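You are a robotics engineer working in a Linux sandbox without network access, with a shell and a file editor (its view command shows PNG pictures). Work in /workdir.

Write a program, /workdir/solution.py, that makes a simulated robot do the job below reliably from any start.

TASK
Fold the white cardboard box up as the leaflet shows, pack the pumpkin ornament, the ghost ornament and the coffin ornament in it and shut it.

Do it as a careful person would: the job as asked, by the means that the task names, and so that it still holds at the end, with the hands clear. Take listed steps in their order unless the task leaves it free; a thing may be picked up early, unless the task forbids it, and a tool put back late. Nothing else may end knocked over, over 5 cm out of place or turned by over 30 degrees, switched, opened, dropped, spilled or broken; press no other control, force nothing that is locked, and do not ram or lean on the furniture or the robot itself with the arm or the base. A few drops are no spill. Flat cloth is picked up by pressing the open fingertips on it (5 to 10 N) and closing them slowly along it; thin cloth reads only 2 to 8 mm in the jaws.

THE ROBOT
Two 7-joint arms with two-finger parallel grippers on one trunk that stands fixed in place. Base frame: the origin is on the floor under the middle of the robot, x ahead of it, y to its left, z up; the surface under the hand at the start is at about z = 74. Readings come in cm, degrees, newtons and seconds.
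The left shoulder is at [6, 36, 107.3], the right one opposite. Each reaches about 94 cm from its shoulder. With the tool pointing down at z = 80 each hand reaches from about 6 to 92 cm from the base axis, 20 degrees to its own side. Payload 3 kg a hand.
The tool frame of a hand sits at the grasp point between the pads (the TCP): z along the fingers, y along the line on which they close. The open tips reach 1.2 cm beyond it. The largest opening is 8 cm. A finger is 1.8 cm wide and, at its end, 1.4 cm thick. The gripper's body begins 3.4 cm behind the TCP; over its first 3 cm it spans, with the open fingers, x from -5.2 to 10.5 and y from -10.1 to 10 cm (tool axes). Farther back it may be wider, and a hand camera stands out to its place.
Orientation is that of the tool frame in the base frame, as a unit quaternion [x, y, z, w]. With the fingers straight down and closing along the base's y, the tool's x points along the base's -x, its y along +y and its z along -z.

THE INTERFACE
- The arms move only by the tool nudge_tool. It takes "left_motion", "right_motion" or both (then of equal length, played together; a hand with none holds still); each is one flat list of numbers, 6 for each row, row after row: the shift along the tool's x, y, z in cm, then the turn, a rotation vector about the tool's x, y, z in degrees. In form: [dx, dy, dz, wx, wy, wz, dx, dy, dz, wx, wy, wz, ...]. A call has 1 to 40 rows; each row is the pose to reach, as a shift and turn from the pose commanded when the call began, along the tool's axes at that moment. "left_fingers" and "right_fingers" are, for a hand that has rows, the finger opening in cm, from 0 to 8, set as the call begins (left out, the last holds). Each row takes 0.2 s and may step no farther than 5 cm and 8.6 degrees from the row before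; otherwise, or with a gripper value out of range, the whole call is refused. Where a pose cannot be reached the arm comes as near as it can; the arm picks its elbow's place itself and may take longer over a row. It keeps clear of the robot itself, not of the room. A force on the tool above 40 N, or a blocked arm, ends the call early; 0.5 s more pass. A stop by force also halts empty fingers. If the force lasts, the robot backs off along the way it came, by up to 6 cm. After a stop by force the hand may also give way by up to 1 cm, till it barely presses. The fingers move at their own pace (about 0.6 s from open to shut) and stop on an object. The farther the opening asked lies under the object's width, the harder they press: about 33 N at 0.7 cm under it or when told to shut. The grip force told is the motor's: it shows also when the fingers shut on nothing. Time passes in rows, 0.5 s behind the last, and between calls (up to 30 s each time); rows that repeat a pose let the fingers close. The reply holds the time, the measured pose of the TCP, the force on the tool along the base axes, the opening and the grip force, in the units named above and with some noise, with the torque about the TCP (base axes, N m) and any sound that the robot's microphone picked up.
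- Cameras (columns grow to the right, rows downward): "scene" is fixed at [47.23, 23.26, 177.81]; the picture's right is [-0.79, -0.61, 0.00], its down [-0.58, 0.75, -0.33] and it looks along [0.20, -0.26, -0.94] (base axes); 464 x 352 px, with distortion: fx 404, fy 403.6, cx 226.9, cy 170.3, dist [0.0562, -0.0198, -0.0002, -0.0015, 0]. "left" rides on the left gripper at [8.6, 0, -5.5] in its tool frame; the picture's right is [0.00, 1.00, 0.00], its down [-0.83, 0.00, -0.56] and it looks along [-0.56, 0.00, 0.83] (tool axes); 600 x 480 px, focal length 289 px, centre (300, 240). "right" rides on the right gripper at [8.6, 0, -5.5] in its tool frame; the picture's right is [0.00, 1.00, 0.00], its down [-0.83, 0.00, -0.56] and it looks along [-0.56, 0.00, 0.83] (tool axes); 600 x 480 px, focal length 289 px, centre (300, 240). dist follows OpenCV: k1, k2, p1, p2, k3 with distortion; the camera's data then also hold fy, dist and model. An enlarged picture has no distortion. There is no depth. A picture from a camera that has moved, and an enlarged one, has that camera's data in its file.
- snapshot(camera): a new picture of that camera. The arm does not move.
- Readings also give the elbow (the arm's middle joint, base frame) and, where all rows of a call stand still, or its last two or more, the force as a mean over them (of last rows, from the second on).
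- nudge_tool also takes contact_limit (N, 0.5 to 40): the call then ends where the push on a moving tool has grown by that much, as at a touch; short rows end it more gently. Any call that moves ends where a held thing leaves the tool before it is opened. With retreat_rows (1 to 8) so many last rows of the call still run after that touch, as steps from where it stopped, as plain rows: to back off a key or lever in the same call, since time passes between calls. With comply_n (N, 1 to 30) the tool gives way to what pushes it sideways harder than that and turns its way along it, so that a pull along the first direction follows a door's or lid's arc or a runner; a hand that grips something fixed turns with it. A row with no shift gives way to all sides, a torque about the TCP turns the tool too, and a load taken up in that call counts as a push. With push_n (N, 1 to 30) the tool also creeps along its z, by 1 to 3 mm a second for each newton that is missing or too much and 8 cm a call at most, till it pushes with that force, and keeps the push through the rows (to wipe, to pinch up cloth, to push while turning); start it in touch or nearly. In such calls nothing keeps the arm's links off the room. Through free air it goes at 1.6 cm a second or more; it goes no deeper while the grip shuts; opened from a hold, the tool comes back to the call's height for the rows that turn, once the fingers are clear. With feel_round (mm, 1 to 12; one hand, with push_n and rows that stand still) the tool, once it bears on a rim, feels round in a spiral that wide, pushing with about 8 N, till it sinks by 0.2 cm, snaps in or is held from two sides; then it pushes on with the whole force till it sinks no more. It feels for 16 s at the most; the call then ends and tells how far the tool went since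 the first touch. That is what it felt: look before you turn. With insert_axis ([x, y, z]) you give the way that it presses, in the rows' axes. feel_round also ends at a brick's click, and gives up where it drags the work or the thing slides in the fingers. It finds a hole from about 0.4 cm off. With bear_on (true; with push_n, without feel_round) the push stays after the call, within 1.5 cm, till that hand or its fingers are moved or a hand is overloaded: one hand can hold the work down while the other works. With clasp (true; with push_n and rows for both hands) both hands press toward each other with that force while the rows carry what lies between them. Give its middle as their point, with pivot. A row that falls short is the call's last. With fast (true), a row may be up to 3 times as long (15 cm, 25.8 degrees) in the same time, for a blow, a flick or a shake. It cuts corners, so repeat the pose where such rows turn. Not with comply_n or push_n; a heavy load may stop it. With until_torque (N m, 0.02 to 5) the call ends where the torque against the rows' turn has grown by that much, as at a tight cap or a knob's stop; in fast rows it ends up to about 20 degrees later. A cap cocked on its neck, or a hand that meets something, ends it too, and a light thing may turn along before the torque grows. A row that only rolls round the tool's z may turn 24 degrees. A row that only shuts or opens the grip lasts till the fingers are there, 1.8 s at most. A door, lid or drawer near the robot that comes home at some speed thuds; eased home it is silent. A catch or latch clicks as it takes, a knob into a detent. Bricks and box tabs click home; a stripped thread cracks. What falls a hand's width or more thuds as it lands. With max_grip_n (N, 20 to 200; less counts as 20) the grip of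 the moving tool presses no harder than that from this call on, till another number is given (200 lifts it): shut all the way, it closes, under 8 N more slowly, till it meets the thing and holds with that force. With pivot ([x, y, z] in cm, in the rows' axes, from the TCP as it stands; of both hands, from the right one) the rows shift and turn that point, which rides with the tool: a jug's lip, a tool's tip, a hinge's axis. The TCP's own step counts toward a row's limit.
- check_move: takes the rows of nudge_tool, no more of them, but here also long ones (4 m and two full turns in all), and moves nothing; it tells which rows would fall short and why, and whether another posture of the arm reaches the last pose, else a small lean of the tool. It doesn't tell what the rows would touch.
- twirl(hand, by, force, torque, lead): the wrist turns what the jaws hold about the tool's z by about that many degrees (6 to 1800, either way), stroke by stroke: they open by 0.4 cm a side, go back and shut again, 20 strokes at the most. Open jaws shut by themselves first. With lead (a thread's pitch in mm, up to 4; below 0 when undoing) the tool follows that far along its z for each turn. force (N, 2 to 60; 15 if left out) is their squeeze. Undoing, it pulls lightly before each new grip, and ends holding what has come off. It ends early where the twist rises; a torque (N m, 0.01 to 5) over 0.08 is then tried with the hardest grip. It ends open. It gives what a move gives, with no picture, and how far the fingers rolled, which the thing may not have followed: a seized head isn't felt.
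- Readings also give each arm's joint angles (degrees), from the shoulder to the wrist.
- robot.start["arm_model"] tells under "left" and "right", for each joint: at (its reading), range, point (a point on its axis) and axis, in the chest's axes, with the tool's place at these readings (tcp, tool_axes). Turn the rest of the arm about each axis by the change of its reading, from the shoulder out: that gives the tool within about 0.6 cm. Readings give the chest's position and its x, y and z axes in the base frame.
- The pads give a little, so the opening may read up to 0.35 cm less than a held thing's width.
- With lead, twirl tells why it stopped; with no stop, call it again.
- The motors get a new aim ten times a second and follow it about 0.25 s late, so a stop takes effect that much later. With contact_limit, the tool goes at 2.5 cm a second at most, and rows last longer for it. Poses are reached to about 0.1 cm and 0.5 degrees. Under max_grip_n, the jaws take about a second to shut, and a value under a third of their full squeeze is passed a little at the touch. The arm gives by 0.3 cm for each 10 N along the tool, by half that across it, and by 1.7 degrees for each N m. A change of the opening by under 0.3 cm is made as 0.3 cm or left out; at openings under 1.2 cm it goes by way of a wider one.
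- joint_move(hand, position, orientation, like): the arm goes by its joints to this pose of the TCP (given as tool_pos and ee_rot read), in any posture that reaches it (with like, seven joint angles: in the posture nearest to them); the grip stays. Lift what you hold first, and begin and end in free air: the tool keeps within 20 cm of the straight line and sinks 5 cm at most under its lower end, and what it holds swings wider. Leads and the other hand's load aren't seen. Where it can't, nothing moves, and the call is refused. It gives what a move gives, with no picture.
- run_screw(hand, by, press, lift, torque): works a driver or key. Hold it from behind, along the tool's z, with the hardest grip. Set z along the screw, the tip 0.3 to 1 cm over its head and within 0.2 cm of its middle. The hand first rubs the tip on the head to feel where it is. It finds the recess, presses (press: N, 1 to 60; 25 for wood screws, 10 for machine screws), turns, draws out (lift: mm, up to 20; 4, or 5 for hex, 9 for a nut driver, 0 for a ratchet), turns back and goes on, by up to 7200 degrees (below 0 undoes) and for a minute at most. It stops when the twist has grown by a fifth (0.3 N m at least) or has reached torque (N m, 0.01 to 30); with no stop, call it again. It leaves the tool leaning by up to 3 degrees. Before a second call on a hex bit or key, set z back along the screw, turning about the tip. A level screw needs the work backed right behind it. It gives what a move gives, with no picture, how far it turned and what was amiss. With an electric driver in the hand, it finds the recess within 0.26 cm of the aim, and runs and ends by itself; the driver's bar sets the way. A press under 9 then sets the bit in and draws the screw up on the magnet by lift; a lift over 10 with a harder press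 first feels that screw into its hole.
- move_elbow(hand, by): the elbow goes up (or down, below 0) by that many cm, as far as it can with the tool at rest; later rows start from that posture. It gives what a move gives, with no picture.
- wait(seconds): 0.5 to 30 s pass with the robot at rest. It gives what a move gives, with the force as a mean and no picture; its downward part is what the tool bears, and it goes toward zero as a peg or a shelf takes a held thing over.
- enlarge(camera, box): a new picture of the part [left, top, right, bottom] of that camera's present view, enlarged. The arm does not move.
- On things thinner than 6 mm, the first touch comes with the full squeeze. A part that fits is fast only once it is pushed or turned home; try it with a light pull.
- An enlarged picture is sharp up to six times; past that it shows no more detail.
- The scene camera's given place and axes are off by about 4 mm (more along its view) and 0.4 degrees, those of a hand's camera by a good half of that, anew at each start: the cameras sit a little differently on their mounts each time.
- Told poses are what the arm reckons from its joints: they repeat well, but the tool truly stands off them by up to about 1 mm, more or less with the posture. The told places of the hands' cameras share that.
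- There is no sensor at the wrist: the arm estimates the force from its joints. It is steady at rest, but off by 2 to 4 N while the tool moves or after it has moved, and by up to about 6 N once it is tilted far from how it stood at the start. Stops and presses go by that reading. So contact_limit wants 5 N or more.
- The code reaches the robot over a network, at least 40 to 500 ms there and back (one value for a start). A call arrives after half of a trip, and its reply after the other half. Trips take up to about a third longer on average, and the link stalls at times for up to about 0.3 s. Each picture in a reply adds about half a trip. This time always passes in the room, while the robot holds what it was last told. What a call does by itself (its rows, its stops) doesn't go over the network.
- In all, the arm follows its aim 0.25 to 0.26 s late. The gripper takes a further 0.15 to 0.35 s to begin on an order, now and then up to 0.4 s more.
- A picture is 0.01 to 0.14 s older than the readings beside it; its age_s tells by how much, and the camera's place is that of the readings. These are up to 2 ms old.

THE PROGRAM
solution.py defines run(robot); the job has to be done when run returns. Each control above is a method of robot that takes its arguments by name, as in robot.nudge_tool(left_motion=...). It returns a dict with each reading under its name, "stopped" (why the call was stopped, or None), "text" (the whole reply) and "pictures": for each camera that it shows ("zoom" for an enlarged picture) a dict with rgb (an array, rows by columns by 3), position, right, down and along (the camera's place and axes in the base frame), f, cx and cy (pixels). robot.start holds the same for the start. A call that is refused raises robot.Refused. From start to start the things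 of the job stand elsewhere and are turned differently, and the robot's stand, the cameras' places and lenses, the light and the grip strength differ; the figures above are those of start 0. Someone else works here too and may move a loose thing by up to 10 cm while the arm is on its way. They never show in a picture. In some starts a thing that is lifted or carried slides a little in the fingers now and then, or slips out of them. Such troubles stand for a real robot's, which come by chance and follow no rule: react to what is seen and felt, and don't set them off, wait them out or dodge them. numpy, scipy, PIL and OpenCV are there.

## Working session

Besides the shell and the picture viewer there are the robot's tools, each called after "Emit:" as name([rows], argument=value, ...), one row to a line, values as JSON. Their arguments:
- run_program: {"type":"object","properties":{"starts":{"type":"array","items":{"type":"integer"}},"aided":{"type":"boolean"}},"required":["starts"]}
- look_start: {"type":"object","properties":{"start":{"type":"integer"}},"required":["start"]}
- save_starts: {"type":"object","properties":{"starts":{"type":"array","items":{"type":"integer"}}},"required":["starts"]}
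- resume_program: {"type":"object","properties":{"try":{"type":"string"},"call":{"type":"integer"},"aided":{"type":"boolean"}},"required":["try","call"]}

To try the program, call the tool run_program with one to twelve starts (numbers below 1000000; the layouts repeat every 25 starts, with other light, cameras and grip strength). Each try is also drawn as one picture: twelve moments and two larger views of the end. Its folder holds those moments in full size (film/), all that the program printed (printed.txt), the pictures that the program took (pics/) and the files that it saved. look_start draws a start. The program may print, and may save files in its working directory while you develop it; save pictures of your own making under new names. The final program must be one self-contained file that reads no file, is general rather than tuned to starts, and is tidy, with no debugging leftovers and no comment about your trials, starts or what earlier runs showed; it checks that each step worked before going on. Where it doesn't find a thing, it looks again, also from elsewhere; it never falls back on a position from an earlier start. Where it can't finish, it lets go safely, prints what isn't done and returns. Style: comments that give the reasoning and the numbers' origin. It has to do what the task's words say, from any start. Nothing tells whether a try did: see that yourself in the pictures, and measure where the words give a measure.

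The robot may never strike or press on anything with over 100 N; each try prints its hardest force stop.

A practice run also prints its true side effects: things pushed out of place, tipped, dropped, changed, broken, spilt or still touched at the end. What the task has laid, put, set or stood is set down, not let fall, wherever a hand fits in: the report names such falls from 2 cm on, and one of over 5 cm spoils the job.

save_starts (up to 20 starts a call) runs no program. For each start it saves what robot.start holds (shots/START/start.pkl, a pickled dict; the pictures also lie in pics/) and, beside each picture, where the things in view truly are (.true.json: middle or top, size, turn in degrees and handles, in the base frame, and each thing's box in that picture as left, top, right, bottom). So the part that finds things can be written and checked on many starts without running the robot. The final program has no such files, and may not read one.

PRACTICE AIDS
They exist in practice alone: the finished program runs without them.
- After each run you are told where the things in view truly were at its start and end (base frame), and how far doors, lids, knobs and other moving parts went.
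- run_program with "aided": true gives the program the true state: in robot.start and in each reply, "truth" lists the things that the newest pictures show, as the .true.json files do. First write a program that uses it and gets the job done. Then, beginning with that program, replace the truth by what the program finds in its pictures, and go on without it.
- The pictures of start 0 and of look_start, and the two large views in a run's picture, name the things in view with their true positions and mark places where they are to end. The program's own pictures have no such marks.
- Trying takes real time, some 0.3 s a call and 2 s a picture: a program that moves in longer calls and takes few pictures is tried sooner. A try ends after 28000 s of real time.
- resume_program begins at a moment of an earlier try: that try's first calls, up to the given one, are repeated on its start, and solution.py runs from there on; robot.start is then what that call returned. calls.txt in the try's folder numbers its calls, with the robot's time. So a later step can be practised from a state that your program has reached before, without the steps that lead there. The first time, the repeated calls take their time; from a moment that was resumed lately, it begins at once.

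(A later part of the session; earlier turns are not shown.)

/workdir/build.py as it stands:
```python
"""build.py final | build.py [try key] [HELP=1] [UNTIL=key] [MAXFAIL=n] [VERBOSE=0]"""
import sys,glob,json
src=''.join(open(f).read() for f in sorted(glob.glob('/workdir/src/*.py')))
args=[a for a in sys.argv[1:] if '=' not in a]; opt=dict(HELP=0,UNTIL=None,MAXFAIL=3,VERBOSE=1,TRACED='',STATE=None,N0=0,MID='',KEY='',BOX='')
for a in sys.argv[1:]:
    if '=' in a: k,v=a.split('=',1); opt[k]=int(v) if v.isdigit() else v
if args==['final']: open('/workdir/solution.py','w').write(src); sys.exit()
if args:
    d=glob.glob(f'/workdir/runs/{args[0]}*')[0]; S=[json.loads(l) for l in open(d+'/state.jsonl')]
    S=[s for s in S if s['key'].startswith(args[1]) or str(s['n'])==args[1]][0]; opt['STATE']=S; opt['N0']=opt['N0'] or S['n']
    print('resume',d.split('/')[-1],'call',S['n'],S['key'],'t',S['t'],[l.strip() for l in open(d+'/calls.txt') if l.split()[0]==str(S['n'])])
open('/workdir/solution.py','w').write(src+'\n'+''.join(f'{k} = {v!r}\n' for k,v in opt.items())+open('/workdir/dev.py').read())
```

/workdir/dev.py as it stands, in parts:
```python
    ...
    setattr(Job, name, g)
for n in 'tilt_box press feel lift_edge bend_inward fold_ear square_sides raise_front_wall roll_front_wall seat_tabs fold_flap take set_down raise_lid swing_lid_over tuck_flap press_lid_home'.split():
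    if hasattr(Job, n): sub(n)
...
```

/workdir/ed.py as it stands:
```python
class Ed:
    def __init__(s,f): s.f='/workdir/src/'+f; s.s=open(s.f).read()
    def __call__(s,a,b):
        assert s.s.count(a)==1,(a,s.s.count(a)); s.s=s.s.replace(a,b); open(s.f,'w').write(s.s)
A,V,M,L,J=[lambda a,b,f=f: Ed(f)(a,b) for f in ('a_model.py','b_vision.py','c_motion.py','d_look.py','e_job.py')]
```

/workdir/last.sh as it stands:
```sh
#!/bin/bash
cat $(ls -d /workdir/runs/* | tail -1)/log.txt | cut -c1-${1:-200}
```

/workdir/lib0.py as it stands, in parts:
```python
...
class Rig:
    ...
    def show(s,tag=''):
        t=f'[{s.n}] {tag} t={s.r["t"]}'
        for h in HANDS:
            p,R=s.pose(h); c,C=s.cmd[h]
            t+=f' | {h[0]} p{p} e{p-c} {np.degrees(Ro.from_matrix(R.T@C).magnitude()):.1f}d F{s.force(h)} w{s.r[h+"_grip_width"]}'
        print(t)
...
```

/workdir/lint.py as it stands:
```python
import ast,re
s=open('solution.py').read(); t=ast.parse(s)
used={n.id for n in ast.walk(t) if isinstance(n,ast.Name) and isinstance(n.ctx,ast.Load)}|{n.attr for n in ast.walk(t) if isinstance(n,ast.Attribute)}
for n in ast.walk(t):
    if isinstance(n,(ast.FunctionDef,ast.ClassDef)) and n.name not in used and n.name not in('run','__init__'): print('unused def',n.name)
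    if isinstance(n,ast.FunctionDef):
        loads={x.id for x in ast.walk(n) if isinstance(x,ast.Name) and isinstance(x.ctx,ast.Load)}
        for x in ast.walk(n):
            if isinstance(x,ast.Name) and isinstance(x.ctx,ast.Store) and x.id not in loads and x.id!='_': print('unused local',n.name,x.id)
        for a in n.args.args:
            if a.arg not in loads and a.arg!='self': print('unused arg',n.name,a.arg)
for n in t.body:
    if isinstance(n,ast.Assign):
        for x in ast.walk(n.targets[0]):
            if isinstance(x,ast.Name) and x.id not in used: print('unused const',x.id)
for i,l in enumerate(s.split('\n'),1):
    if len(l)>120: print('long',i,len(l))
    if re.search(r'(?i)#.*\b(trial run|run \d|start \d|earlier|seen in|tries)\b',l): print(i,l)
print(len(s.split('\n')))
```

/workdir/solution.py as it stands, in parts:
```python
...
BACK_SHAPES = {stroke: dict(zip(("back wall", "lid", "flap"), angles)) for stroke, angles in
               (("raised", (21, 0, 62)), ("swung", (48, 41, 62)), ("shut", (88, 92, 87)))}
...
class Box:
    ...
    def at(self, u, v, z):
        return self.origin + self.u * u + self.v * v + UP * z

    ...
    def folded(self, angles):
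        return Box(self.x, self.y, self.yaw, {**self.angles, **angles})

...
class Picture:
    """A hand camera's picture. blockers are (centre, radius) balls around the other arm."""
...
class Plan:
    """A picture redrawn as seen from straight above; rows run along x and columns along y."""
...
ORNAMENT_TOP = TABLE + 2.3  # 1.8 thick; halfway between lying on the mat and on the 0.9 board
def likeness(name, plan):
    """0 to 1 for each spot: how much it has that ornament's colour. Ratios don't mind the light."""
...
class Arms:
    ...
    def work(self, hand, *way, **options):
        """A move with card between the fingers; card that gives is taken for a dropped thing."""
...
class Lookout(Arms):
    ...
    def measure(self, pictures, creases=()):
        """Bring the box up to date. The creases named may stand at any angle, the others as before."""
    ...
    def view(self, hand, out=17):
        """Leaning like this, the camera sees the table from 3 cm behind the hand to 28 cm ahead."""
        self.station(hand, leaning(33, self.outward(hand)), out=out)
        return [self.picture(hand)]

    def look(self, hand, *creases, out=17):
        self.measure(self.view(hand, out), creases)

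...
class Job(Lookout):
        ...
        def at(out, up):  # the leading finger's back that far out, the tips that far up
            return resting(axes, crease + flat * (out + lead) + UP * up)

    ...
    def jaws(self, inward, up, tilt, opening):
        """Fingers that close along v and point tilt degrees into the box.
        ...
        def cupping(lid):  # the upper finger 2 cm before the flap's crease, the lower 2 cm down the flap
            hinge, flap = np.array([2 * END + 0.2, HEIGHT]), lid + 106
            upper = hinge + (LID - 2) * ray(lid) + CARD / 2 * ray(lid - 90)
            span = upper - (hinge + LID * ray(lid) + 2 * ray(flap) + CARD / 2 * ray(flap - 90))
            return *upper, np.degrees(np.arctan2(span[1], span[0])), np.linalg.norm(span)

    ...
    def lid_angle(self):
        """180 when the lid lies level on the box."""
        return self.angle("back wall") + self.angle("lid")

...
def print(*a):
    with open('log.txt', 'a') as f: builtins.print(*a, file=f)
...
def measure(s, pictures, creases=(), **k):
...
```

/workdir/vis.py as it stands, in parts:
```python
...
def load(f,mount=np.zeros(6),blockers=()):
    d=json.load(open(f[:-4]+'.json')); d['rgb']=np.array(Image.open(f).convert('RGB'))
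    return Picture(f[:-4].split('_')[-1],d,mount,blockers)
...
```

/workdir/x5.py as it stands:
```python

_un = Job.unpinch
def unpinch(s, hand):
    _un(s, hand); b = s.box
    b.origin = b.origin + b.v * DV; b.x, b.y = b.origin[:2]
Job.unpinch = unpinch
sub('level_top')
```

```bash
cd /workdir; python3 - <<'EOF'
from ed import *
J("box.at(0, 7.7, 5.45)), 20, touching=True)","box.at(0, 7.88, 5.35)), 20, touching=True)")
J('''        inward, up, tilt, _ = cupping(167)
        self.work(hand, self.jaws(inward, up, tilt - 8, 5.5), fingers=5.5, step=0.5, hold=2)
''','''        # The lid may bob up by 0.6 cm while the fingers open, so the flap first goes in by that much more.
        inward, up, _, opening = cupping(167)
        self.work(hand, self.jaws(inward, up - 0.6, 25, opening), step=0.3, swing=3, hold=1)
        self.work(hand, self.jaws(inward, up - 0.6, 25, 5.5), fingers=5.5, step=0.5, hold=2)
''')
J('''        self.box = self.box.folded(BACK_SHAPES["shut"])
        self.look(self.box.back, *BACK_SHAPES["shut"], out=12)  # from here a raised lid stands out against the mat
        if self.lid_angle() < 175:
''','''        """From behind, a raised lid stands out against the mat or, seen edge-on, lets the coffin show."""
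        box = self.box = self.box.folded(BACK_SHAPES["shut"])
        pictures = self.view(box.back, out=12)
        self.measure(pictures, BACK_SHAPES["shut"])
        inside = Plan(pictures[0], (box.x - 7, box.x + 7), (box.y - 7, box.y + 7), ORNAMENT_TOP, 4, self.tint)
        if self.lid_angle() < 175 or likeness("coffin", inside).mean() > 0.02:  # it takes up 0.07 of the floor
''')
EOF
python3 build.py final; sed -n 1,25p lk.py; cat > t33.py <<'EOF'
import glob,pickle,json,numpy as np,cv2
import solution as S
for d in sorted(glob.glob('runs/05[578]*')+glob.glob('runs/06[16]*')+glob.glob('runs/07[3-8]*')):
    try: f=open(d+'/looks.pkl','rb')
    except: continue
    looks=[]
    while True:
        try: looks.append(pickle.load(f))
        except EOFError: break
    try: tint=np.array(json.loads(open(d+'/state.jsonl').readlines()[-1])['tint'])
    except: continue
    for r in looks:
        if r['creases']==['back wall','lid','flap'] and len(r['pics'])==1 and r['true']:
            n,cam,mount,bl=r['pics'][0]
            fs=sorted(glob.glob(d+f'/pics/*_{cam}.png'),key=lambda f:int(f.split('/')[-1].split('_')[0]))
            k=sum(1 for q in looks[:looks.index(r)] for p in q['pics'] if p[1]==cam) if False else None
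            if r is not [q for q in looks if q['pics'][0][1]==cam][-1]: continue
            fn=fs[-1]; data=json.load(open(fn[:-4]+'.json')); data['rgb']=cv2.imread(fn)[...,::-1]
            data.setdefault('f',data.get('fx'))
            try: pic=S.Picture(cam,data,mount,bl)
            except Exception as e: print(d,e); continue
            x,y=r['prior'][:2]
            pl=S.Plan(pic,(x-7,x+7),(y-7,y+7),S.ORNAMENT_TOP,4,tint)
            print(d[5:8]+'/'+d.split('start')[1],cam[0],round(r['true'][3].get('back wall',0)+r['true'][3].get('lid',0)),'%.3f'%S.likeness('coffin',pl).mean(),end=' | ')
EOF
python3 t33.py
```

```text
from vis import *
def looks(run):
    d=glob.glob(f'/workdir/runs/{run}*')[0]; out=[]
    with open(d+'/looks.pkl','rb') as f:
        while True:
            try: r=pickle.load(f)
            except EOFError: break
            r['n']=r['pics'][-1][0]; r['dir']=d; out.append(r)
    return out
def pics(r):
    ns=[int(l.split()[0]) for l in open(r['dir']+'/calls.txt') if 'snapshot' in l]
    fs=[f for f in sorted(glob.glob(r['dir']+'/pics/*.png'),key=lambda f:int(f.split('/')[-1].split('_')[0])) if not f.split('/')[-1].startswith('000')]
    m=dict(zip(ns[::-1],fs[::-1]))
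    return [load(m[n],mount,bl) for n,cam,mount,bl in r['pics']]
061/126 r 182 0.000 | 066/223 r 182 0.000 | 066/224 r 182 0.000 | 066/225 r 182 0.000 | 066/226 r 182 0.000 | 066/227 r 182 0.000 | 066/228 r 182 0.000 | 066/230 r 182 0.000 | 066/231 r 182 0.000 | 066/232 r 182 0.000 | 066/233 r 182 0.000 | 066/234 r 182 0.000 | 066/238 l 182 0.000 | 074/233 r 182 0.000 | 076/233 r 182 0.000 | 077/233 r 100 0.042 | 078/233 r 102 0.072 | 
```

```bash
cd /workdir; python3 - <<'EOF'
from ed import *
J(".mean() > 0.02:",".mean() > 0.01:")
EOF
python3 build.py 070_start233 shut MAXFAIL=0 TRACED=tuck_flap,press_lid_home; echo "DV = 0.3" >> solution.py; cat x5.py >> solution.py
```

```text
resume 070_start233 call 541 shut[] t 1024.2 ['541 1024.3 s snapshot']
```

Emit:
resume_program(try="070_start233", call=541, aided=true)

```text
start 233: the program ran to its end; ended at 1192 s after 85 calls; force stops 0; side effects: none; picture: runs/079_start233/film.png
truly, at the start (base frame, cm): white cardboard box middle [66.5, 21.2, 74.1], turned 166.0 degrees; pumpkin ornament middle [57.8, -22.3, 75.8], turned -79.0 degrees; white cardboard box inside top [66.5, 21.0, 74.3], turned 166.0 degrees; ghost ornament middle [66.2, -20.7, 75.8], turned -79.0 degrees; coffin ornament middle [74.9, -19.1, 75.8], turned -79.0 degrees; ornament board middle [66.2, -20.7, 74.4], turned -79.0 degrees; pumpkin lid middle [78.6, -36.5, 77.7], turned -90.0 degrees; white cardboard box right side middle [56.7, 23.6, 74.1], turned to -0.0 degrees (shut 90.0, open 0.0); white cardboard box front wall middle [69.0, 31.5, 74.1], turned to -0.0 degrees (shut 90.0, open 0.0); white cardboard box right front ear middle [59.2, 34.0, 74.1], turned to -0.0 degrees (shut 90.0, open 0.0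); white cardboard box lid flap middle [59.4, -8.3, 74.1], turned to 0.0 degrees (shut 90.0, open 0.0); white cardboard box wall top middle [69.6, 34.2, 74.1], turned to -0.0 degrees (shut 90.0, open 0.0); white cardboard box inner wall middle [70.3, 36.9, 74.1], turned to 0.0 degrees (shut 90.0, open 0.0); plywood bat middle [85.8, -36.5, 77.6], turned -90.0 degrees; white cardboard box back wall middle [64.0, 10.9, 74.1], turned to -0.0 degrees (shut 90.0, open 0.0); white cardboard box right back ear middle [54.2, 13.3, 74.1], turned to 0.0 degrees (shut 90.0, open 0.0)
truly, at the end (base frame, cm): white cardboard box middle [59.1, 18.5, 74.1], turned 180.0 degrees; pumpkin ornament middle [62.2, 16.5, 75.2], turned -88.0 degrees; white cardboard box inside top [59.1, 18.3, 74.3], turned 180.0 degrees; ghost ornament middle [55.7, 16.0, 75.2], turned -92.0 degrees; coffin ornament middle [57.4, 21.3, 75.2], turned 2.0 degrees; white cardboard box wall top middle [59.1, 26.3, 79.1], turned to 90.2 degrees (shut 90.0, open 0.0); white cardboard box front wall middle [59.1, 26.6, 76.6], turned to 89.5 degrees (shut 90.0, open 0.0); white cardboard box inner wall middle [59.1, 26.0, 76.6], turned to 90.3 degrees (shut 90.0, open 0.0); white cardboard box right side middle [51.4, 18.5, 76.6], turned to 89.4 degrees (shut 90.0, open 0.0); white cardboard box right lid wing middle [52.1, 18.1, 77.2], turned to 95.3 degrees (shut 90.0, open 0.0); white cardboard box lid middle [59.1, 17.7, 79.0], turned to 92.6 degrees (shut 90.0, open 0.0); white cardboard box right back ear middle [54.2, 10.6, 76.6], turned to 89.4 degrees (shut 90.0, open 0.0); folded orange t-shirt middle [70.6, 54.5, 77.1], turned -89.0 degrees; white cardboard box left lid wing middle [66.1, 18.1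, 77.2], turned to 95.5 degrees (shut 90.0, open 0.0); ornament board middle [66.2, -20.7, 74.4], turned -79.0 degrees; white cardboard box left side middle [66.8, 18.5, 76.6], turned to 89.4 degrees (shut 90.0, open 0.0)
truly, parts that move: white cardboard box right side turns from 90 (shut) to 0 (open) degrees: -0 at the start, -0 to 89.5 on the way, 89.4 at the end; white cardboard box front wall turns from 90 (shut) to 0 (open) degrees: -0 at the start, -0 to 89.9 on the way, 89.5 at the end; white cardboard box right front ear turns from 90 (shut) to 0 (open) degrees: -0 at the start, -0 to 89.6 on the way, 89.6 at the end; white cardboard box lid flap turns from 90 (shut) to 0 (open) degrees: 0 at the start, 0 to 119.8 on the way, 85.8 at the end; white cardboard box wall top turns from 90 (shut) to 0 (open) degrees: -0 at the start, -0 to 90.2 on the way, 90.2 at the end; white cardboard box inner wall turns from 90 (shut) to 0 (open) degrees: 0 at the start, 0 to 97.1 on the way, 90.3 at the end; white cardboard box back wall turns from 90 (shut) to 0 (open) degrees: -0 at the start, -0 to 90.5 on the way, 87.4 at the end; white cardboard box right back ear turns from 90 (shut) to 0 (open) degrees: 0 at the start, 0 to 90.9 on the way, 89.4 at the end
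```

```bash
cd /workdir; ./last.sh | tail -n +5; sed -i 's/^DV = 0.3/DV = -0.4/' solution.py
```

```text
    [569] WT=82 l w5.04 g0 z6.90 F-3,1
  [571] press lag[ 0.24 -0.01  0.48] F14 off[-0.   0.4]
    [578] WT=86 IW=93 BW=90 lid=35 FBE=90 r w0.0 g32 z7.05 F-4,10
    [579] lid=39 r w0.0 g32 z6.88 F-4,11
    [581] lid=41 r w0.0 g32 z6.55 F-4,14
    [582] lid=48 r w0.0 g32 z6.46 F-4,16
    [583] lid=52 r w0.0 g32 z6.41 F-3,16
    [584] lid=57 r w0.0 g32 z6.32 F-1,17
  [584] press lag[ 0.21 -0.07  0.85] F17 off[-0.   0.5]
  [585] swing_lid_over off[-0.   0.5] lid=59
    [587] lid=60 l w2.66 g0 z14.40 F-2,-1
    [588] BW=87 lid=70 flap=117 FBE=89 l w2.69 g3 z11.77 F4,3
    [589] BW=88 lid=78 flap=120 l w2.66 g2 z8.31 F-1,2
    [590] BW=88 lid=82 flap=112 l w2.66 g2 z8.12 F3,2
    [591] BW=89 lid=80 flap=95 l w5.56 g0 z7.48 F-3,1
  [591] tuck_flap off[-0.   0.5]
    [592] lid=89 flap=90 l w5.56 g0 z6.06 F-2,2
    [593] lid=93 flap=87 l w5.56 g0 z5.35 F-2,2
  [593] press_lid_home off[-0.   0.5]
  [602] look r s0.83 (58.9,18.5,180) e[-0.2   0.07 -0.34] BW=88/89 lid=92/93 flap=36/87
    [608] off[ 0.2 -0.1] l w6.96 g0 z6.83 F-2,2
    [609] BW=87 NBE=89 l w6.96 g1 z6.46 F-1,8
    [610] WT=87 flap=86 l w6.96 g1 z6.44 F-1,19
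    [611] WT=90 IW=91 l w6.96 g0 z6.41 F-1,28
    [612] IW=90 l w6.96 g0 z6.41 F-2,29
  [612] press lag[ 0.42 -0.03  1.41] F29 off[ 0.2 -0.1]
  [613] level_top off[0.2 0. ]
  [618] look r s0.97 (58.9,18.5,180) e[-0.16 -0.04 -0.24] BW=87/87 lid=93/93 flap=36/86
The box is folded, packed and shut.
end [626] t1192 box(59,18,-180) FW=90 BW=87 lid=93 flap=86 fw=96 nw=95
```

Emit:
resume_program(try="070_start233", call=541, aided=true)

```text
start 233: the program ran to its end; ended at 1150 s after 62 calls; force stops 0; side effects: none; picture: runs/080_start233/film.png
truly, at the start (base frame, cm): white cardboard box middle [66.5, 21.2, 74.1], turned 166.0 degrees; pumpkin ornament middle [57.8, -22.3, 75.8], turned -79.0 degrees; white cardboard box inside top [66.5, 21.0, 74.3], turned 166.0 degrees; ghost ornament middle [66.2, -20.7, 75.8], turned -79.0 degrees; coffin ornament middle [74.9, -19.1, 75.8], turned -79.0 degrees; ornament board middle [66.2, -20.7, 74.4], turned -79.0 degrees; pumpkin lid middle [78.6, -36.5, 77.7], turned -90.0 degrees; white cardboard box right side middle [56.7, 23.6, 74.1], turned to -0.0 degrees (shut 90.0, open 0.0); white cardboard box front wall middle [69.0, 31.5, 74.1], turned to -0.0 degrees (shut 90.0, open 0.0); white cardboard box right front ear middle [59.2, 34.0, 74.1], turned to -0.0 degrees (shut 90.0, open 0.0); white cardboard box lid flap middle [59.4, -8.3, 74.1], turned to 0.0 degrees (shut 90.0, open 0.0); white cardboard box wall top middle [69.6, 34.2, 74.1], turned to -0.0 degrees (shut 90.0, open 0.0); white cardboard box inner wall middle [70.3, 36.9, 74.1], turned to 0.0 degrees (shut 90.0, open 0.0); plywood bat middle [85.8, -36.5, 77.6], turned -90.0 degrees; white cardboard box back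 wall middle [64.0, 10.9, 74.1], turned to -0.0 degrees (shut 90.0, open 0.0); white cardboard box right back ear middle [54.2, 13.3, 74.1], turned to 0.0 degrees (shut 90.0, open 0.0)
truly, at the end (base frame, cm): white cardboard box middle [59.0, 18.0, 74.1], turned -180.0 degrees; pumpkin ornament middle [62.1, 16.0, 75.2], turned -88.0 degrees; white cardboard box inside top [59.0, 17.9, 74.3], turned -180.0 degrees; ghost ornament middle [55.7, 15.6, 75.2], turned -92.0 degrees; coffin ornament middle [57.4, 20.9, 75.2], turned 2.0 degrees; white cardboard box lid flap middle [59.0, 9.8, 94.7], turned to -3.4 degrees (shut 90.0, open 0.0); white cardboard box lid middle [59.0, 8.0, 85.3], turned to 54.2 degrees (shut 90.0, open 0.0); white cardboard box left lid wing middle [66.1, 9.9, 85.2], turned to 94.0 degrees (shut 90.0, open 0.0); white cardboard box right lid wing middle [52.0, 9.9, 85.2], turned to 93.8 degrees (shut 90.0, open 0.0); white cardboard box wall top middle [59.0, 25.9, 79.1], turned to 82.7 degrees (shut 90.0, open 0.0); white cardboard box back wall middle [59.0, 8.2, 76.0], turned to 47.1 degrees (shut 90.0, open 0.0); white cardboard box left back ear middle [64.0, 10.1, 76.6], turned to 88.5 degrees (shut 90.0, open 0.0); white cardboard box right back ear middle [54.1, 10.1, 76.6], turned to 88.6 degrees (shut 90.0, open 0.0); white cardboard box front wall middle [59.0, 26.2, 76.6], turned to 89.5 degrees (shut 90.0, open 0.0); white cardboard box inner wall middle [59.0, 25.5, 76.7], turned to 96.4 degrees (shut 90.0, open 0.0); white cardboard box left front ear middle [63.8, 25.9, 76.6], turned to 89.6 degrees (shut 90.0, open 0.0)
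truly, parts that move: white cardboard box right side turns from 90 (shut) to 0 (open) degrees: -0 at the start, -0 to 89.2 on the way, 89.2 at the end; white cardboard box front wall turns from 90 (shut) to 0 (open) degrees: -0 at the start, -0 to 90.5 on the way, 89.5 at the end; white cardboard box right front ear turns from 90 (shut) to 0 (open) degrees: -0 at the start, -0 to 90.1 on the way, 89.6 at the end; white cardboard box lid flap turns from 90 (shut) to 0 (open) degrees: 0 at the start, -32 to 61.8 on the way, -3.4 at the end; white cardboard box wall top turns from 90 (shut) to 0 (open) degrees: -0 at the start, -0 to 83.9 on the way, 82.7 at the end; white cardboard box inner wall turns from 90 (shut) to 0 (open) degrees: 0 at the start, 0 to 96.8 on the way, 96.4 at the end; white cardboard box back wall turns from 90 (shut) to 0 (open) degrees: -0 at the start, -0 to 90.5 on the way, 47.1 at the end; white cardboard box right back ear turns from 90 (shut) to 0 (open) degrees: 0 at the start, 0 to 90.9 on the way, 88.6 at the end
```

```bash
cd /workdir; ./last.sh | tail -n +5
```

```text
    [569] off[-0.  -0.4] WT=83 l w5.04 g0 z6.92 F-3,0
    [571] FW=90 l w5.04 g0 z6.14 F-0,7
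  [575] press lag[0.12 0.49 0.52] F15 off[-0.  -0.4]
    [582] BW=84 lid=68 r w0.0 g32 z7.15 F1,12
    [583] lid=70 NBE=89 r w0.0 g32 z7.12 F1,15
  [585] press lag[0.21 0.06 0.93] F18 off[-0.  -0.5]
  [586] swing_lid_over off[-0.  -0.5] lid=72
    [587] FW=90 BW=85 lid=74 fw=95 nw=95 l w5.04 g0 z15.69 F-3,-1
    [588] lid=78 l w2.66 g0 z14.43 F-1,1
    [589] BW=86 lid=80 l w2.66 g0 z11.73 F-1,0
    [590] off[-0.1 -0.8] BW=87 lid=86 flap=55 l w2.66 g0 z8.27 F-1,1
    [591] flap=54 l w2.66 g0 z8.06 F-3,0
    [592]  l w5.56 g0 z7.52 F-2,1
  [592] tuck_flap off[-0.1 -0.8]
    [593] lid=90 flap=20 l w5.56 g2 z6.29 F-4,6
    [594] lid=92 flap=-29 fw=94 nw=94 l w5.6 g2 z5.68 F-2,8
  [594] press_lid_home off[-0.1 -0.8]
  [603] look r s0.83 (58.9,18.1,180) e[-0.13  0.07 -0.02] WT=88/83 IW=91/96 BW=49/47 lid=52/54 flap=0/-3
Trying to shut the lid: the lid did not stay shut
   at check_shut < shut BW=47 lid=54 flap=-3 FFE=90 {'l': array([59.14, 35.63, 94.58]), 'r': array([59.08,  6.48, 94.47])}
dev stop
end [603] t1150 box(59,18,-180) FW=90 BW=47 lid=54 flap=-3 fw=94 nw=94
```

```bash
cd /workdir; python3 - <<'EOF'
from ed import *
J("box.at(0, 7.88, 5.35)), 20, touching=True)","box.at(0, 7.93, 5.33)), 20, touching=True)")
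EOF
sed -i "s/raise_lid swing_lid_over/level_top swing_lid_over/" dev.py
python3 build.py final && python3 lint.py; python3 build.py; rm -rf src_081; cp -r src src_081
```

```text
1738
```

Emit:
run_program(starts=[270,272,288,275,276,277,278,279,280,281,282,284], aided=true)

```text
start 270: the program ran to its end; ended at 1292 s after 622 calls; force stops 0; side effects: none; picture: runs/081_start270/film.png
truly, at the start (base frame, cm): white cardboard box middle [68.1, 6.1, 74.1], turned 43.0 degrees; pumpkin ornament middle [78.6, -20.7, 75.8], turned 91.0 degrees; white cardboard box inside top [68.0, 6.2, 74.3], turned 43.0 degrees; ghost ornament middle [70.0, -20.9, 75.8], turned 91.0 degrees; coffin ornament middle [61.2, -21.0, 75.8], turned 91.0 degrees; white cardboard box back wall middle [60.8, 13.8, 74.1], turned to -0.0 degrees (shut 90.0, open 0.0); white cardboard box left back ear middle [53.5, 6.9, 74.1], turned to 0.0 degrees (shut 90.0, open 0.0); ornament board middle [70.0, -20.9, 74.4], turned 91.0 degrees; white cardboard box lid middle [53.9, 21.2, 74.1], turned to -0.0 degrees (shut 90.0, open 0.0); white cardboard box right back ear middle [68.2, 20.7, 74.1], turned to 0.0 degrees (shut 90.0, open 0.0); white cardboard box left side middle [60.7, -0.9, 74.1], turned to 0.0 degrees (shut 90.0, open 0.0); white cardboard box left lid wing middle [47.1, 15.2, 74.1], turned to 0.0 degrees (shut 90.0, open 0.0); white cardboard box right side middle [75.5, 13.0, 74.1], turned to -0.0 degrees (shut 90.0, open 0.0); white cardboard box right lid wing middle [60.3, 27.6, 74.1], turned to 0.0 degrees (shut 90.0, open 0.0); pumpkin lid middle [78.6, -36.5, 77.7], turned -90.0 degrees; white cardboard box front wall middle [75.4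, -1.7, 74.1], turned to -0.0 degrees (shut 90.0, open 0.0)
truly, at the end (base frame, cm): white cardboard box inside top [63.3, -2.7, 74.3], turned 0.0 degrees; folded orange t-shirt middle [70.6, 54.6, 77.1], turned -89.0 degrees; folded orange t-shirt middle [71.6, 55.0, 75.0], turned -91.0 degrees; white cardboard box wall top middle [63.4, -10.7, 79.1], turned to 89.9 degrees (shut 90.0, open 0.0)
truly, parts that move: white cardboard box back wall turns from 90 (shut) to 0 (open) degrees: -0 at the start, -0.9 to 90.5 on the way, 87.5 at the end; white cardboard box left back ear turns from 90 (shut) to 0 (open) degrees: 0 at the start, -11.9 to 158.8 on the way, 89.4 at the end; white cardboard box lid turns from 90 (shut) to 0 (open) degrees: -0 at the start, -3.3 to 94 on the way, 93.9 at the end; white cardboard box right back ear turns from 90 (shut) to 0 (open) degrees: 0 at the start, -12.4 to 156.9 on the way, 89.4 at the end; white cardboard box left side turns from 90 (shut) to 0 (open) degrees: 0 at the start, 0 to 141.8 on the way, 89.4 at the end; white cardboard box left lid wing turns from 90 (shut) to 0 (open) degrees: 0 at the start, 0 to 161.3 on the way, 93.7 at the end; white cardboard box right side turns from 90 (shut) to 0 (open) degrees: -0 at the start, -0 to 142 on the way, 89.4 at the end; white cardboard box right lid wing turns from 90 (shut) to 0 (open) degrees: 0 at the start, 0 to 162.6 on the way, 94.5 at the end

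start 272: the program ran to its end; ended at 1192 s after 634 calls; force stops 0; side effects: none; picture: runs/081_start272/film.png
truly, at the start (base frame, cm): white cardboard box middle [71.0, 11.6, 74.1], turned 18.0 degrees; pumpkin ornament middle [64.0, -24.3, 75.8], turned -68.0 degrees; white cardboard box inside top [70.9, 11.8, 74.3], turned 18.0 degrees; ghost ornament middle [72.0, -21.2, 75.8], turned -68.0 degrees; coffin ornament middle [80.2, -18.0, 75.8], turned -68.0 degrees; white cardboard box left back ear middle [58.0, 18.4, 74.1], turned to 0.0 degrees (shut 90.0, open 0.0); white cardboard box left side middle [61.4, 8.4, 74.1], turned to -0.0 degrees (shut 90.0, open 0.0); white cardboard box left lid wing middle [55.7, 28.7, 74.1], turned to 0.0 degrees (shut 90.0, open 0.0); white cardboard box back wall middle [67.6, 21.7, 74.1], turned to -0.0 degrees (shut 90.0, open 0.0); white cardboard box left front ear middle [64.8, -1.8, 74.1], turned to -0.0 degrees (shut 90.0, open 0.0); white cardboard box lid middle [64.4, 31.3, 74.1], turned to 0.0 degrees (shut 90.0, open 0.0); ornament board middle [72.0, -21.2, 74.4], turned -68.0 degrees; white cardboard box front wall middle [74.3, 1.5, 74.1], turned to -0.0 degrees (shut 90.0, open 0.0); white cardboard box right back ear middle [77.2, 24.8, 74.1], turned to 0.0 degrees (shut 90.0, open 0.0); white cardboard box wall top middle [75.2, -1.1, 74.1], turned to -0.0 degrees (shut 90.0, open 0.0); white cardboard box right side middle [80.6, 14.8, 74.1], turned to -0.0 degrees (shut 90.0, open 0.0)
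truly, at the end (base frame, cm): white cardboard box middle [63.9, -2.5, 74.1], turned -1.0 degrees; white cardboard box inside top [63.9, -2.3, 74.3], turned -1.0 degrees; folded orange t-shirt middle [70.6, 54.5, 77.1], turned -89.0 degrees; folded orange t-shirt middle [71.6, 54.9, 75.0], turned -91.0 degrees
truly, parts that move: white cardboard box left back ear turns from 90 (shut) to 0 (open) degrees: 0 at the start, -12.6 to 158.1 on the way, 89.4 at the end; white cardboard box left side turns from 90 (shut) to 0 (open) degrees: -0 at the start, -0 to 142.1 on the way, 89.6 at the end; white cardboard box left lid wing turns from 90 (shut) to 0 (open) degrees: 0 at the start, 0 to 162.6 on the way, 93.3 at the end; white cardboard box back wall turns from 90 (shut) to 0 (open) degrees: -0 at the start, -0.5 to 90.5 on the way, 87.6 at the end; white cardboard box left front ear turns from 90 (shut) to 0 (open) degrees: -0 at the start, -12.3 to 157.2 on the way, 89.6 at the end; white cardboard box lid turns from 90 (shut) to 0 (open) degrees: 0 at the start, -3.3 to 94.5 on the way, 94.5 at the end; white cardboard box front wall turns from 90 (shut) to 0 (open) degrees: -0 at the start, -0.1 to 90.6 on the way, 89.5 at the end; white cardboard box right back ear turns from 90 (shut) to 0 (open) degrees: 0 at the start, -11.8 to 157.8 on the way, 89.4 at the end

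start 288: the program ran to its end; ended at 1177 s after 618 calls; force stops 0; side effects: none; picture: runs/081_start288/film.png
truly, at the start (base frame, cm): white cardboard box middle [71.7, 7.2, 74.1], turned 1.0 degrees; pumpkin ornament middle [60.6, -19.1, 75.8], turned -83.0 degrees; white cardboard box inside top [71.7, 7.4, 74.3], turned 1.0 degrees; ghost ornament middle [69.2, -18.1, 75.8], turned -83.0 degrees; coffin ornament middle [77.9, -17.0, 75.8], turned -83.0 degrees; white cardboard box left back ear middle [61.5, 17.7, 74.1], turned to 0.0 degrees (shut 90.0, open 0.0); white cardboard box back wall middle [71.6, 17.9, 74.1], turned to -0.0 degrees (shut 90.0, open 0.0); white cardboard box left lid wing middle [62.4, 28.2, 74.1], turned to 0.0 degrees (shut 90.0, open 0.0); white cardboard box lid middle [71.5, 28.0, 74.1], turned to 0.0 degrees (shut 90.0, open 0.0); white cardboard box left side middle [61.6, 7.1, 74.1], turned to -0.0 degrees (shut 90.0, open 0.0); white cardboard box right back ear middle [81.7, 17.9, 74.1], turned to 0.0 degrees (shut 90.0, open 0.0); white cardboard box right lid wing middle [80.6, 28.4, 74.1], turned to 0.0 degrees (shut 90.0, open 0.0); pumpkin lid middle [78.6, -36.5, 77.7], turned -90.0 degrees; white cardboard box lid flap middle [71.4, 37.6, 74.1], turned to 0.0 degrees (shut 90.0, open 0.0); white cardboard box right side middle [81.8, 7.3, 74.1], turned to -0.0 degrees (shut 90.0, open 0.0); ornament board middle [69.2, -18.1, 74.4], turned -83.0 degrees
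truly, at the end (base frame, cm): white cardboard box inside top [63.7, 0.4, 74.3], turned 0.0 degrees; folded orange t-shirt middle [70.6, 54.6, 77.1], turned -89.0 degrees
truly, parts that move: white cardboard box left back ear turns from 90 (shut) to 0 (open) degrees: 0 at the start, -16.4 to 159.4 on the way, 89.5 at the end; white cardboard box back wall turns from 90 (shut) to 0 (open) degrees: -0 at the start, -0.2 to 90.5 on the way, 87.5 at the end; white cardboard box left lid wing turns from 90 (shut) to 0 (open) degrees: 0 at the start, 0 to 161.3 on the way, 93.3 at the end; white cardboard box lid turns from 90 (shut) to 0 (open) degrees: 0 at the start, -3.3 to 94.1 on the way, 94 at the end; white cardboard box left side turns from 90 (shut) to 0 (open) degrees: -0 at the start, -0 to 143.6 on the way, 89.5 at the end; white cardboard box right back ear turns from 90 (shut) to 0 (open) degrees: 0 at the start, -11.2 to 157 on the way, 89.4 at the end; white cardboard box right lid wing turns from 90 (shut) to 0 (open) degrees: 0 at the start, 0 to 162.4 on the way, 93.8 at the end; white cardboard box lid flap turns from 90 (shut) to 0 (open) degrees: 0 at the start, 0 to 108.3 on the way, 84.2 at the end

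start 275: the program ran to its end; ended at 1216 s after 621 calls; force stops 0; side effects: none; picture: runs/081_start275/film.png
truly, at the start (base frame, cm): white cardboard box middle [75.0, 21.7, 74.1], turned 157.0 degrees; pumpkin ornament middle [61.0, -20.5, 75.8], turned -94.0 degrees; white cardboard box inside top [74.9, 21.6, 74.3], turned 157.0 degrees; ghost ornament middle [69.5, -21.1, 75.8], turned -94.0 degrees; coffin ornament middle [78.3, -21.7, 75.8], turned -94.0 degrees; ornament board middle [69.5, -21.1, 74.4], turned -94.0 degrees; pumpkin lid middle [78.6, -36.5, 77.7], turned -90.0 degrees; white cardboard box lid flap middle [63.0, -6.2, 74.1], turned to 0.0 degrees (shut 90.0, open 0.0); white cardboard box right back ear middle [61.5, 16.0, 74.1], turned to 0.0 degrees (shut 90.0, open 0.0); white cardboard box right side middle [65.7, 25.7, 74.1], turned to -0.0 degrees (shut 90.0, open 0.0); plywood bat middle [85.8, -36.5, 77.6], turned -90.0 degrees; white cardboard box right lid wing middle [58.3, 6.0, 74.1], turned to 0.0 degrees (shut 90.0, open 0.0); hopper parts board middle [87.6, -36.5, 75.0], turned -90.0 degrees; white cardboard box right front ear middle [70.0, 35.6, 74.1], turned to -0.0 degrees (shut 90.0, open 0.0); white cardboard box lid middle [66.8, 2.7, 74.1], turned to 0.0 degrees (shut 90.0, open 0.0); white cardboard box back wall middle [70.8, 12.0, 74.1], turned to -0.0 degrees (shut 90.0, open 0.0)
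truly, at the end (base frame, cm): white cardboard box middle [60.0, 16.2, 74.1], turned -180.0 degrees; pumpkin ornament middle [63.3, 14.1, 75.2], turned -86.0 degrees; white cardboard box inside top [60.0, 16.0, 74.3], turned -180.0 degrees; ghost ornament middle [56.7, 13.7, 75.2], turned -89.0 degrees; coffin ornament middle [58.3, 19.0, 75.2], turned 3.0 degrees; white cardboard box wall top middle [59.9, 24.0, 79.0], turned to 90.5 degrees (shut 90.0, open 0.0); white cardboard box front wall middle [59.9, 24.3, 76.6], turned to 89.5 degrees (shut 90.0, open 0.0); white cardboard box inner wall middle [59.9, 23.7, 76.6], turned to 90.0 degrees (shut 90.0, open 0.0); white cardboard box right side middle [52.3, 16.1, 76.6], turned to 89.7 degrees (shut 90.0, open 0.0); white cardboard box right lid wing middle [52.9, 15.7, 76.8], turned to 94.4 degrees (shut 90.0, open 0.0); white cardboard box lid middle [60.0, 15.5, 78.7], turned to 94.8 degrees (shut 90.0, open 0.0); folded orange t-shirt middle [70.6, 54.6, 77.1], turned -89.0 degrees; folded orange t-shirt middle [71.6, 55.0, 75.0], turned -91.0 degrees; white cardboard box right back ear middle [55.1, 8.3, 76.6], turned to 89.4 degrees (shut 90.0, open 0.0)
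truly, parts that move: white cardboard box lid flap turns from 90 (shut) to 0 (open) degrees: 0 at the start, -13.2 to 108.2 on the way, 83.3 at the end; white cardboard box right back ear turns from 90 (shut) to 0 (open) degrees: 0 at the start, -10.9 to 158.5 on the way, 89.4 at the end; white cardboard box right side turns from 90 (shut) to 0 (open) degrees: -0 at the start, -0 to 141.4 on the way, 89.7 at the end; white cardboard box right lid wing turns from 90 (shut) to 0 (open) degrees: 0 at the start, 0 to 164.2 on the way, 94.4 at the end; white cardboard box right front ear turns from 90 (shut) to 0 (open) degrees: -0 at the start, -10.7 to 159.2 on the way, 89.6 at the end; white cardboard box lid turns from 90 (shut) to 0 (open) degrees: 0 at the start, -3.3 to 94.9 on the way, 94.8 at the end; white cardboard box back wall turns from 90 (shut) to 0 (open) degrees: -0 at the start, -0.4 to 90.5 on the way, 87.6 at the end; white cardboard box left lid wing turns from 90 (shut) to 0 (open) degrees: 0 at the start, 0 to 164.9 on the way, 94.8 at the end

start 276: the program ran to its end; ended at 1162 s after 623 calls; force stops 0; side effects: none; picture: runs/081_start276/film.png
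truly, at the start (base frame, cm): white cardboard box middle [73.7, 24.6, 74.1], turned 161.0 degrees; pumpkin ornament middle [60.8, -23.4, 75.8], turned -72.0 degrees; white cardboard box inside top [73.7, 24.4, 74.3], turned 161.0 degrees; ghost ornament middle [69.0, -20.7, 75.8], turned -72.0 degrees; coffin ornament middle [77.4, -18.0, 75.8], turned -72.0 degrees; ornament board middle [69.0, -20.7, 74.4], turned -72.0 degrees; white cardboard box right back ear middle [60.7, 17.8, 74.1], turned to 0.0 degrees (shut 90.0, open 0.0); white cardboard box right lid wing middle [58.3, 7.6, 74.1], turned to 0.0 degrees (shut 90.0, open 0.0); white cardboard box right side middle [64.1, 27.9, 74.1], turned to -0.0 degrees (shut 90.0, open 0.0); white cardboard box lid flap middle [63.8, -4.1, 74.1], turned to 0.0 degrees (shut 90.0, open 0.0); white cardboard box back wall middle [70.3, 14.5, 74.1], turned to -0.0 degrees (shut 90.0, open 0.0); white cardboard box lid middle [67.0, 5.0, 74.1], turned to 0.0 degrees (shut 90.0, open 0.0); pumpkin lid middle [78.6, -36.5, 77.7], turned -90.0 degrees; white cardboard box right front ear middle [67.7, 38.0, 74.1], turned to -0.0 degrees (shut 90.0, open 0.0); white cardboard box left lid wing middle [75.5, 1.7, 74.1], turned to 0.0 degrees (shut 90.0, open 0.0); white cardboard box left back ear middle [79.8, 11.3, 74.1], turned to 0.0 degrees (shut 90.0, open 0.0)
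truly, at the end (base frame, cm): white cardboard box middle [59.1, 18.3, 74.1], turned -180.0 degrees; pumpkin ornament middle [62.4, 16.5, 75.2], turned -91.0 degrees; white cardboard box inside top [59.1, 18.2, 74.3], turned -180.0 degrees; ghost ornament middle [56.0, 16.2, 75.2], turned -87.0 degrees; coffin ornament middle [57.5, 21.4, 75.2], turned -2.0 degrees; white cardboard box wall top middle [59.1, 26.2, 79.0], turned to 91.0 degrees (shut 90.0, open 0.0); white cardboard box front wall middle [59.1, 26.5, 76.6], turned to 89.5 degrees (shut 90.0, open 0.0); white cardboard box inner wall middle [59.1, 25.9, 76.6], turned to 89.5 degrees (shut 90.0, open 0.0); white cardboard box lid flap middle [59.1, 25.4, 76.6], turned to 83.9 degrees (shut 90.0, open 0.0); white cardboard box right side middle [51.5, 18.3, 76.6], turned to 89.5 degrees (shut 90.0, open 0.0); white cardboard box right lid wing middle [52.1, 17.8, 76.9], turned to 93.8 degrees (shut 90.0, open 0.0); white cardboard box lid middle [59.1, 17.6, 78.8], turned to 94.3 degrees (shut 90.0, open 0.0); folded orange t-shirt middle [70.6, 54.6, 77.1], turned -89.0 degrees; white cardboard box right back ear middle [54.3, 10.4, 76.6], turned to 89.4 degrees (shut 90.0, open 0.0); white cardboard box left lid wing middle [66.2, 17.9, 76.9], turned to 93.2 degrees (shut 90.0, open 0.0); white cardboard box left side middle [66.8, 18.4, 76.6], turned to 89.5 degrees (shut 90.0, open 0.0)
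truly, parts that move: white cardboard box right back ear turns from 90 (shut) to 0 (open) degrees: 0 at the start, -5.5 to 157.3 on the way, 89.4 at the end; white cardboard box right lid wing turns from 90 (shut) to 0 (open) degrees: 0 at the start, 0 to 162.6 on the way, 93.8 at the end; white cardboard box right side turns from 90 (shut) to 0 (open) degrees: -0 at the start, -0 to 138.3 on the way, 89.5 at the end; white cardboard box lid flap turns from 90 (shut) to 0 (open) degrees: 0 at the start, -12.4 to 108.8 on the way, 83.9 at the end; white cardboard box back wall turns from 90 (shut) to 0 (open) degrees: -0 at the start, -0.5 to 90.5 on the way, 87.6 at the end; white cardboard box lid turns from 90 (shut) to 0 (open) degrees: 0 at the start, -3.3 to 94.3 on the way, 94.3 at the end; white cardboard box right front ear turns from 90 (shut) to 0 (open) degrees: -0 at the start, -5.3 to 156.9 on the way, 89.6 at the end; white cardboard box left lid wing turns from 90 (shut) to 0 (open) degrees: 0 at the start, 0 to 161.7 on the way, 93.2 at the end

start 277: the program ran to its end; ended at 1246 s after 633 calls; force stops 0; side effects: none; picture: runs/081_start277/film.png
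truly, at the start (base frame, cm): white cardboard box middle [69.0, 23.3, 74.1], turned -180.0 degrees; pumpkin ornament middle [58.4, -17.4, 75.8], turned -107.0 degrees; white cardboard box inside top [69.0, 23.1, 74.3], turned -180.0 degrees; ghost ornament middle [66.6, -19.9, 75.8], turned -107.0 degrees; coffin ornament middle [75.1, -22.4, 75.8], turned -107.0 degrees; white cardboard box right side middle [58.9, 23.3, 74.1], turned to -0.0 degrees (shut 90.0, open 0.0); white cardboard box right front ear middle [58.9, 34.0, 74.1], turned to -0.0 degrees (shut 90.0, open 0.0); ornament board middle [66.6, -19.9, 74.4], turned -107.0 degrees; white cardboard box front wall middle [69.0, 33.9, 74.1], turned to -0.0 degrees (shut 90.0, open 0.0); white cardboard box wall top middle [69.0, 36.7, 74.1], turned to -0.0 degrees (shut 90.0, open 0.0); white cardboard box inner wall middle [69.0, 39.4, 74.1], turned to 0.0 degrees (shut 90.0, open 0.0); white cardboard box right back ear middle [59.0, 12.7, 74.1], turned to 0.0 degrees (shut 90.0, open 0.0); white cardboard box lid flap middle [69.1, -7.1, 74.1], turned to 0.0 degrees (shut 90.0, open 0.0); white cardboard box back wall middle [69.0, 12.6, 74.1], turned to -0.0 degrees (shut 90.0, open 0.0); white cardboard box left front ear middle [79.1, 34.0, 74.1], turned to -0.0 degrees (shut 90.0, open 0.0); white cardboard box left side middle [79.2, 23.3, 74.1], turned to -0.0 degrees (shut 90.0, open 0.0)
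truly, at the end (base frame, cm): white cardboard box middle [59.0, 20.5, 74.1], turned -180.0 degrees; pumpkin ornament middle [61.9, 18.4, 75.2], turned -90.0 degrees; white cardboard box inside top [59.0, 20.3, 74.3], turned -180.0 degrees; ghost ornament middle [55.6, 17.8, 75.2], turned -89.0 degrees; coffin ornament middle [57.2, 23.1, 75.2], turned 0.0 degrees; white cardboard box wall top middle [58.9, 28.4, 79.0], turned to 91.6 degrees (shut 90.0, open 0.0); white cardboard box front wall middle [58.9, 28.7, 76.6], turned to 89.5 degrees (shut 90.0, open 0.0); white cardboard box inner wall middle [58.9, 28.0, 76.6], turned to 88.9 degrees (shut 90.0, open 0.0); white cardboard box right side middle [51.3, 20.5, 76.6], turned to 89.5 degrees (shut 90.0, open 0.0); white cardboard box right lid wing middle [51.9, 20.0, 76.9], turned to 94.1 degrees (shut 90.0, open 0.0); white cardboard box lid middle [59.0, 19.8, 78.8], turned to 94.4 degrees (shut 90.0, open 0.0); white cardboard box right back ear middle [54.1, 12.6, 76.6], turned to 89.4 degrees (shut 90.0, open 0.0); folded orange t-shirt middle [70.6, 54.6, 77.1], turned -89.0 degrees; white cardboard box left lid wing middle [66.1, 20.1, 76.9], turned to 93.3 degrees (shut 90.0, open 0.0); white cardboard box left side middle [66.7, 20.6, 76.6], turned to 89.5 degrees (shut 90.0, open 0.0); white cardboard box back wall middle [59.1, 12.3, 76.6], turned to 87.6 degrees (shut 90.0, open 0.0)
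truly, parts that move: white cardboard box right side turns from 90 (shut) to 0 (open) degrees: -0 at the start, -0 to 142.3 on the way, 89.5 at the end; white cardboard box right front ear turns from 90 (shut) to 0 (open) degrees: -0 at the start, -12.6 to 159.4 on the way, 89.6 at the end; white cardboard box front wall turns from 90 (shut) to 0 (open) degrees: -0 at the start, -0 to 90.6 on the way, 89.5 at the end; white cardboard box wall top turns from 90 (shut) to 0 (open) degrees: -0 at the start, -0 to 97.6 on the way, 91.6 at the end; white cardboard box inner wall turns from 90 (shut) to 0 (open) degrees: 0 at the start, 0 to 105.8 on the way, 88.9 at the end; white cardboard box right back ear turns from 90 (shut) to 0 (open) degrees: 0 at the start, -12.9 to 156.1 on the way, 89.4 at the end; white cardboard box lid flap turns from 90 (shut) to 0 (open) degrees: 0 at the start, 0 to 108.3 on the way, 83.8 at the end; white cardboard box back wall turns from 90 (shut) to 0 (open) degrees: -0 at the start, -0.2 to 90.5 on the way, 87.6 at the end

start 278: the program ran to its end; ended at 1277 s after 625 calls; force stops 0; side effects: none; picture: runs/081_start278/film.png
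truly, at the start (base frame, cm): white cardboard box middle [72.1, 22.9, 74.1], turned 167.0 degrees; pumpkin ornament middle [58.2, -18.2, 75.8], turned -101.0 degrees; white cardboard box inside top [72.1, 22.8, 74.3], turned 167.0 degrees; ghost ornament middle [66.7, -19.9, 75.8], turned -101.0 degrees; coffin ornament middle [75.3, -21.6, 75.8], turned -101.0 degrees; white cardboard box right back ear middle [59.9, 14.9, 74.1], turned to 0.0 degrees (shut 90.0, open 0.0); white cardboard box right side middle [62.3, 25.2, 74.1], turned to -0.0 degrees (shut 90.0, open 0.0); ornament board middle [66.7, -19.9, 74.4], turned -101.0 degrees; white cardboard box right lid wing middle [58.5, 4.5, 74.1], turned to 0.0 degrees (shut 90.0, open 0.0); white cardboard box right front ear middle [64.7, 35.7, 74.1], turned to -0.0 degrees (shut 90.0, open 0.0); white cardboard box back wall middle [69.7, 12.6, 74.1], turned to -0.0 degrees (shut 90.0, open 0.0); pumpkin lid middle [78.6, -36.5, 77.7], turned -90.0 degrees; white cardboard box lid flap middle [65.3, -6.6, 74.1], turned to 0.0 degrees (shut 90.0, open 0.0); white cardboard box lid middle [67.5, 2.7, 74.1], turned to 0.0 degrees (shut 90.0, open 0.0); white cardboard box front wall middle [74.5, 33.3, 74.1], turned to -0.0 degrees (shut 90.0, open 0.0); white cardboard box wall top middle [75.1, 36.0, 74.1], turned to -0.0 degrees (shut 90.0, open 0.0)
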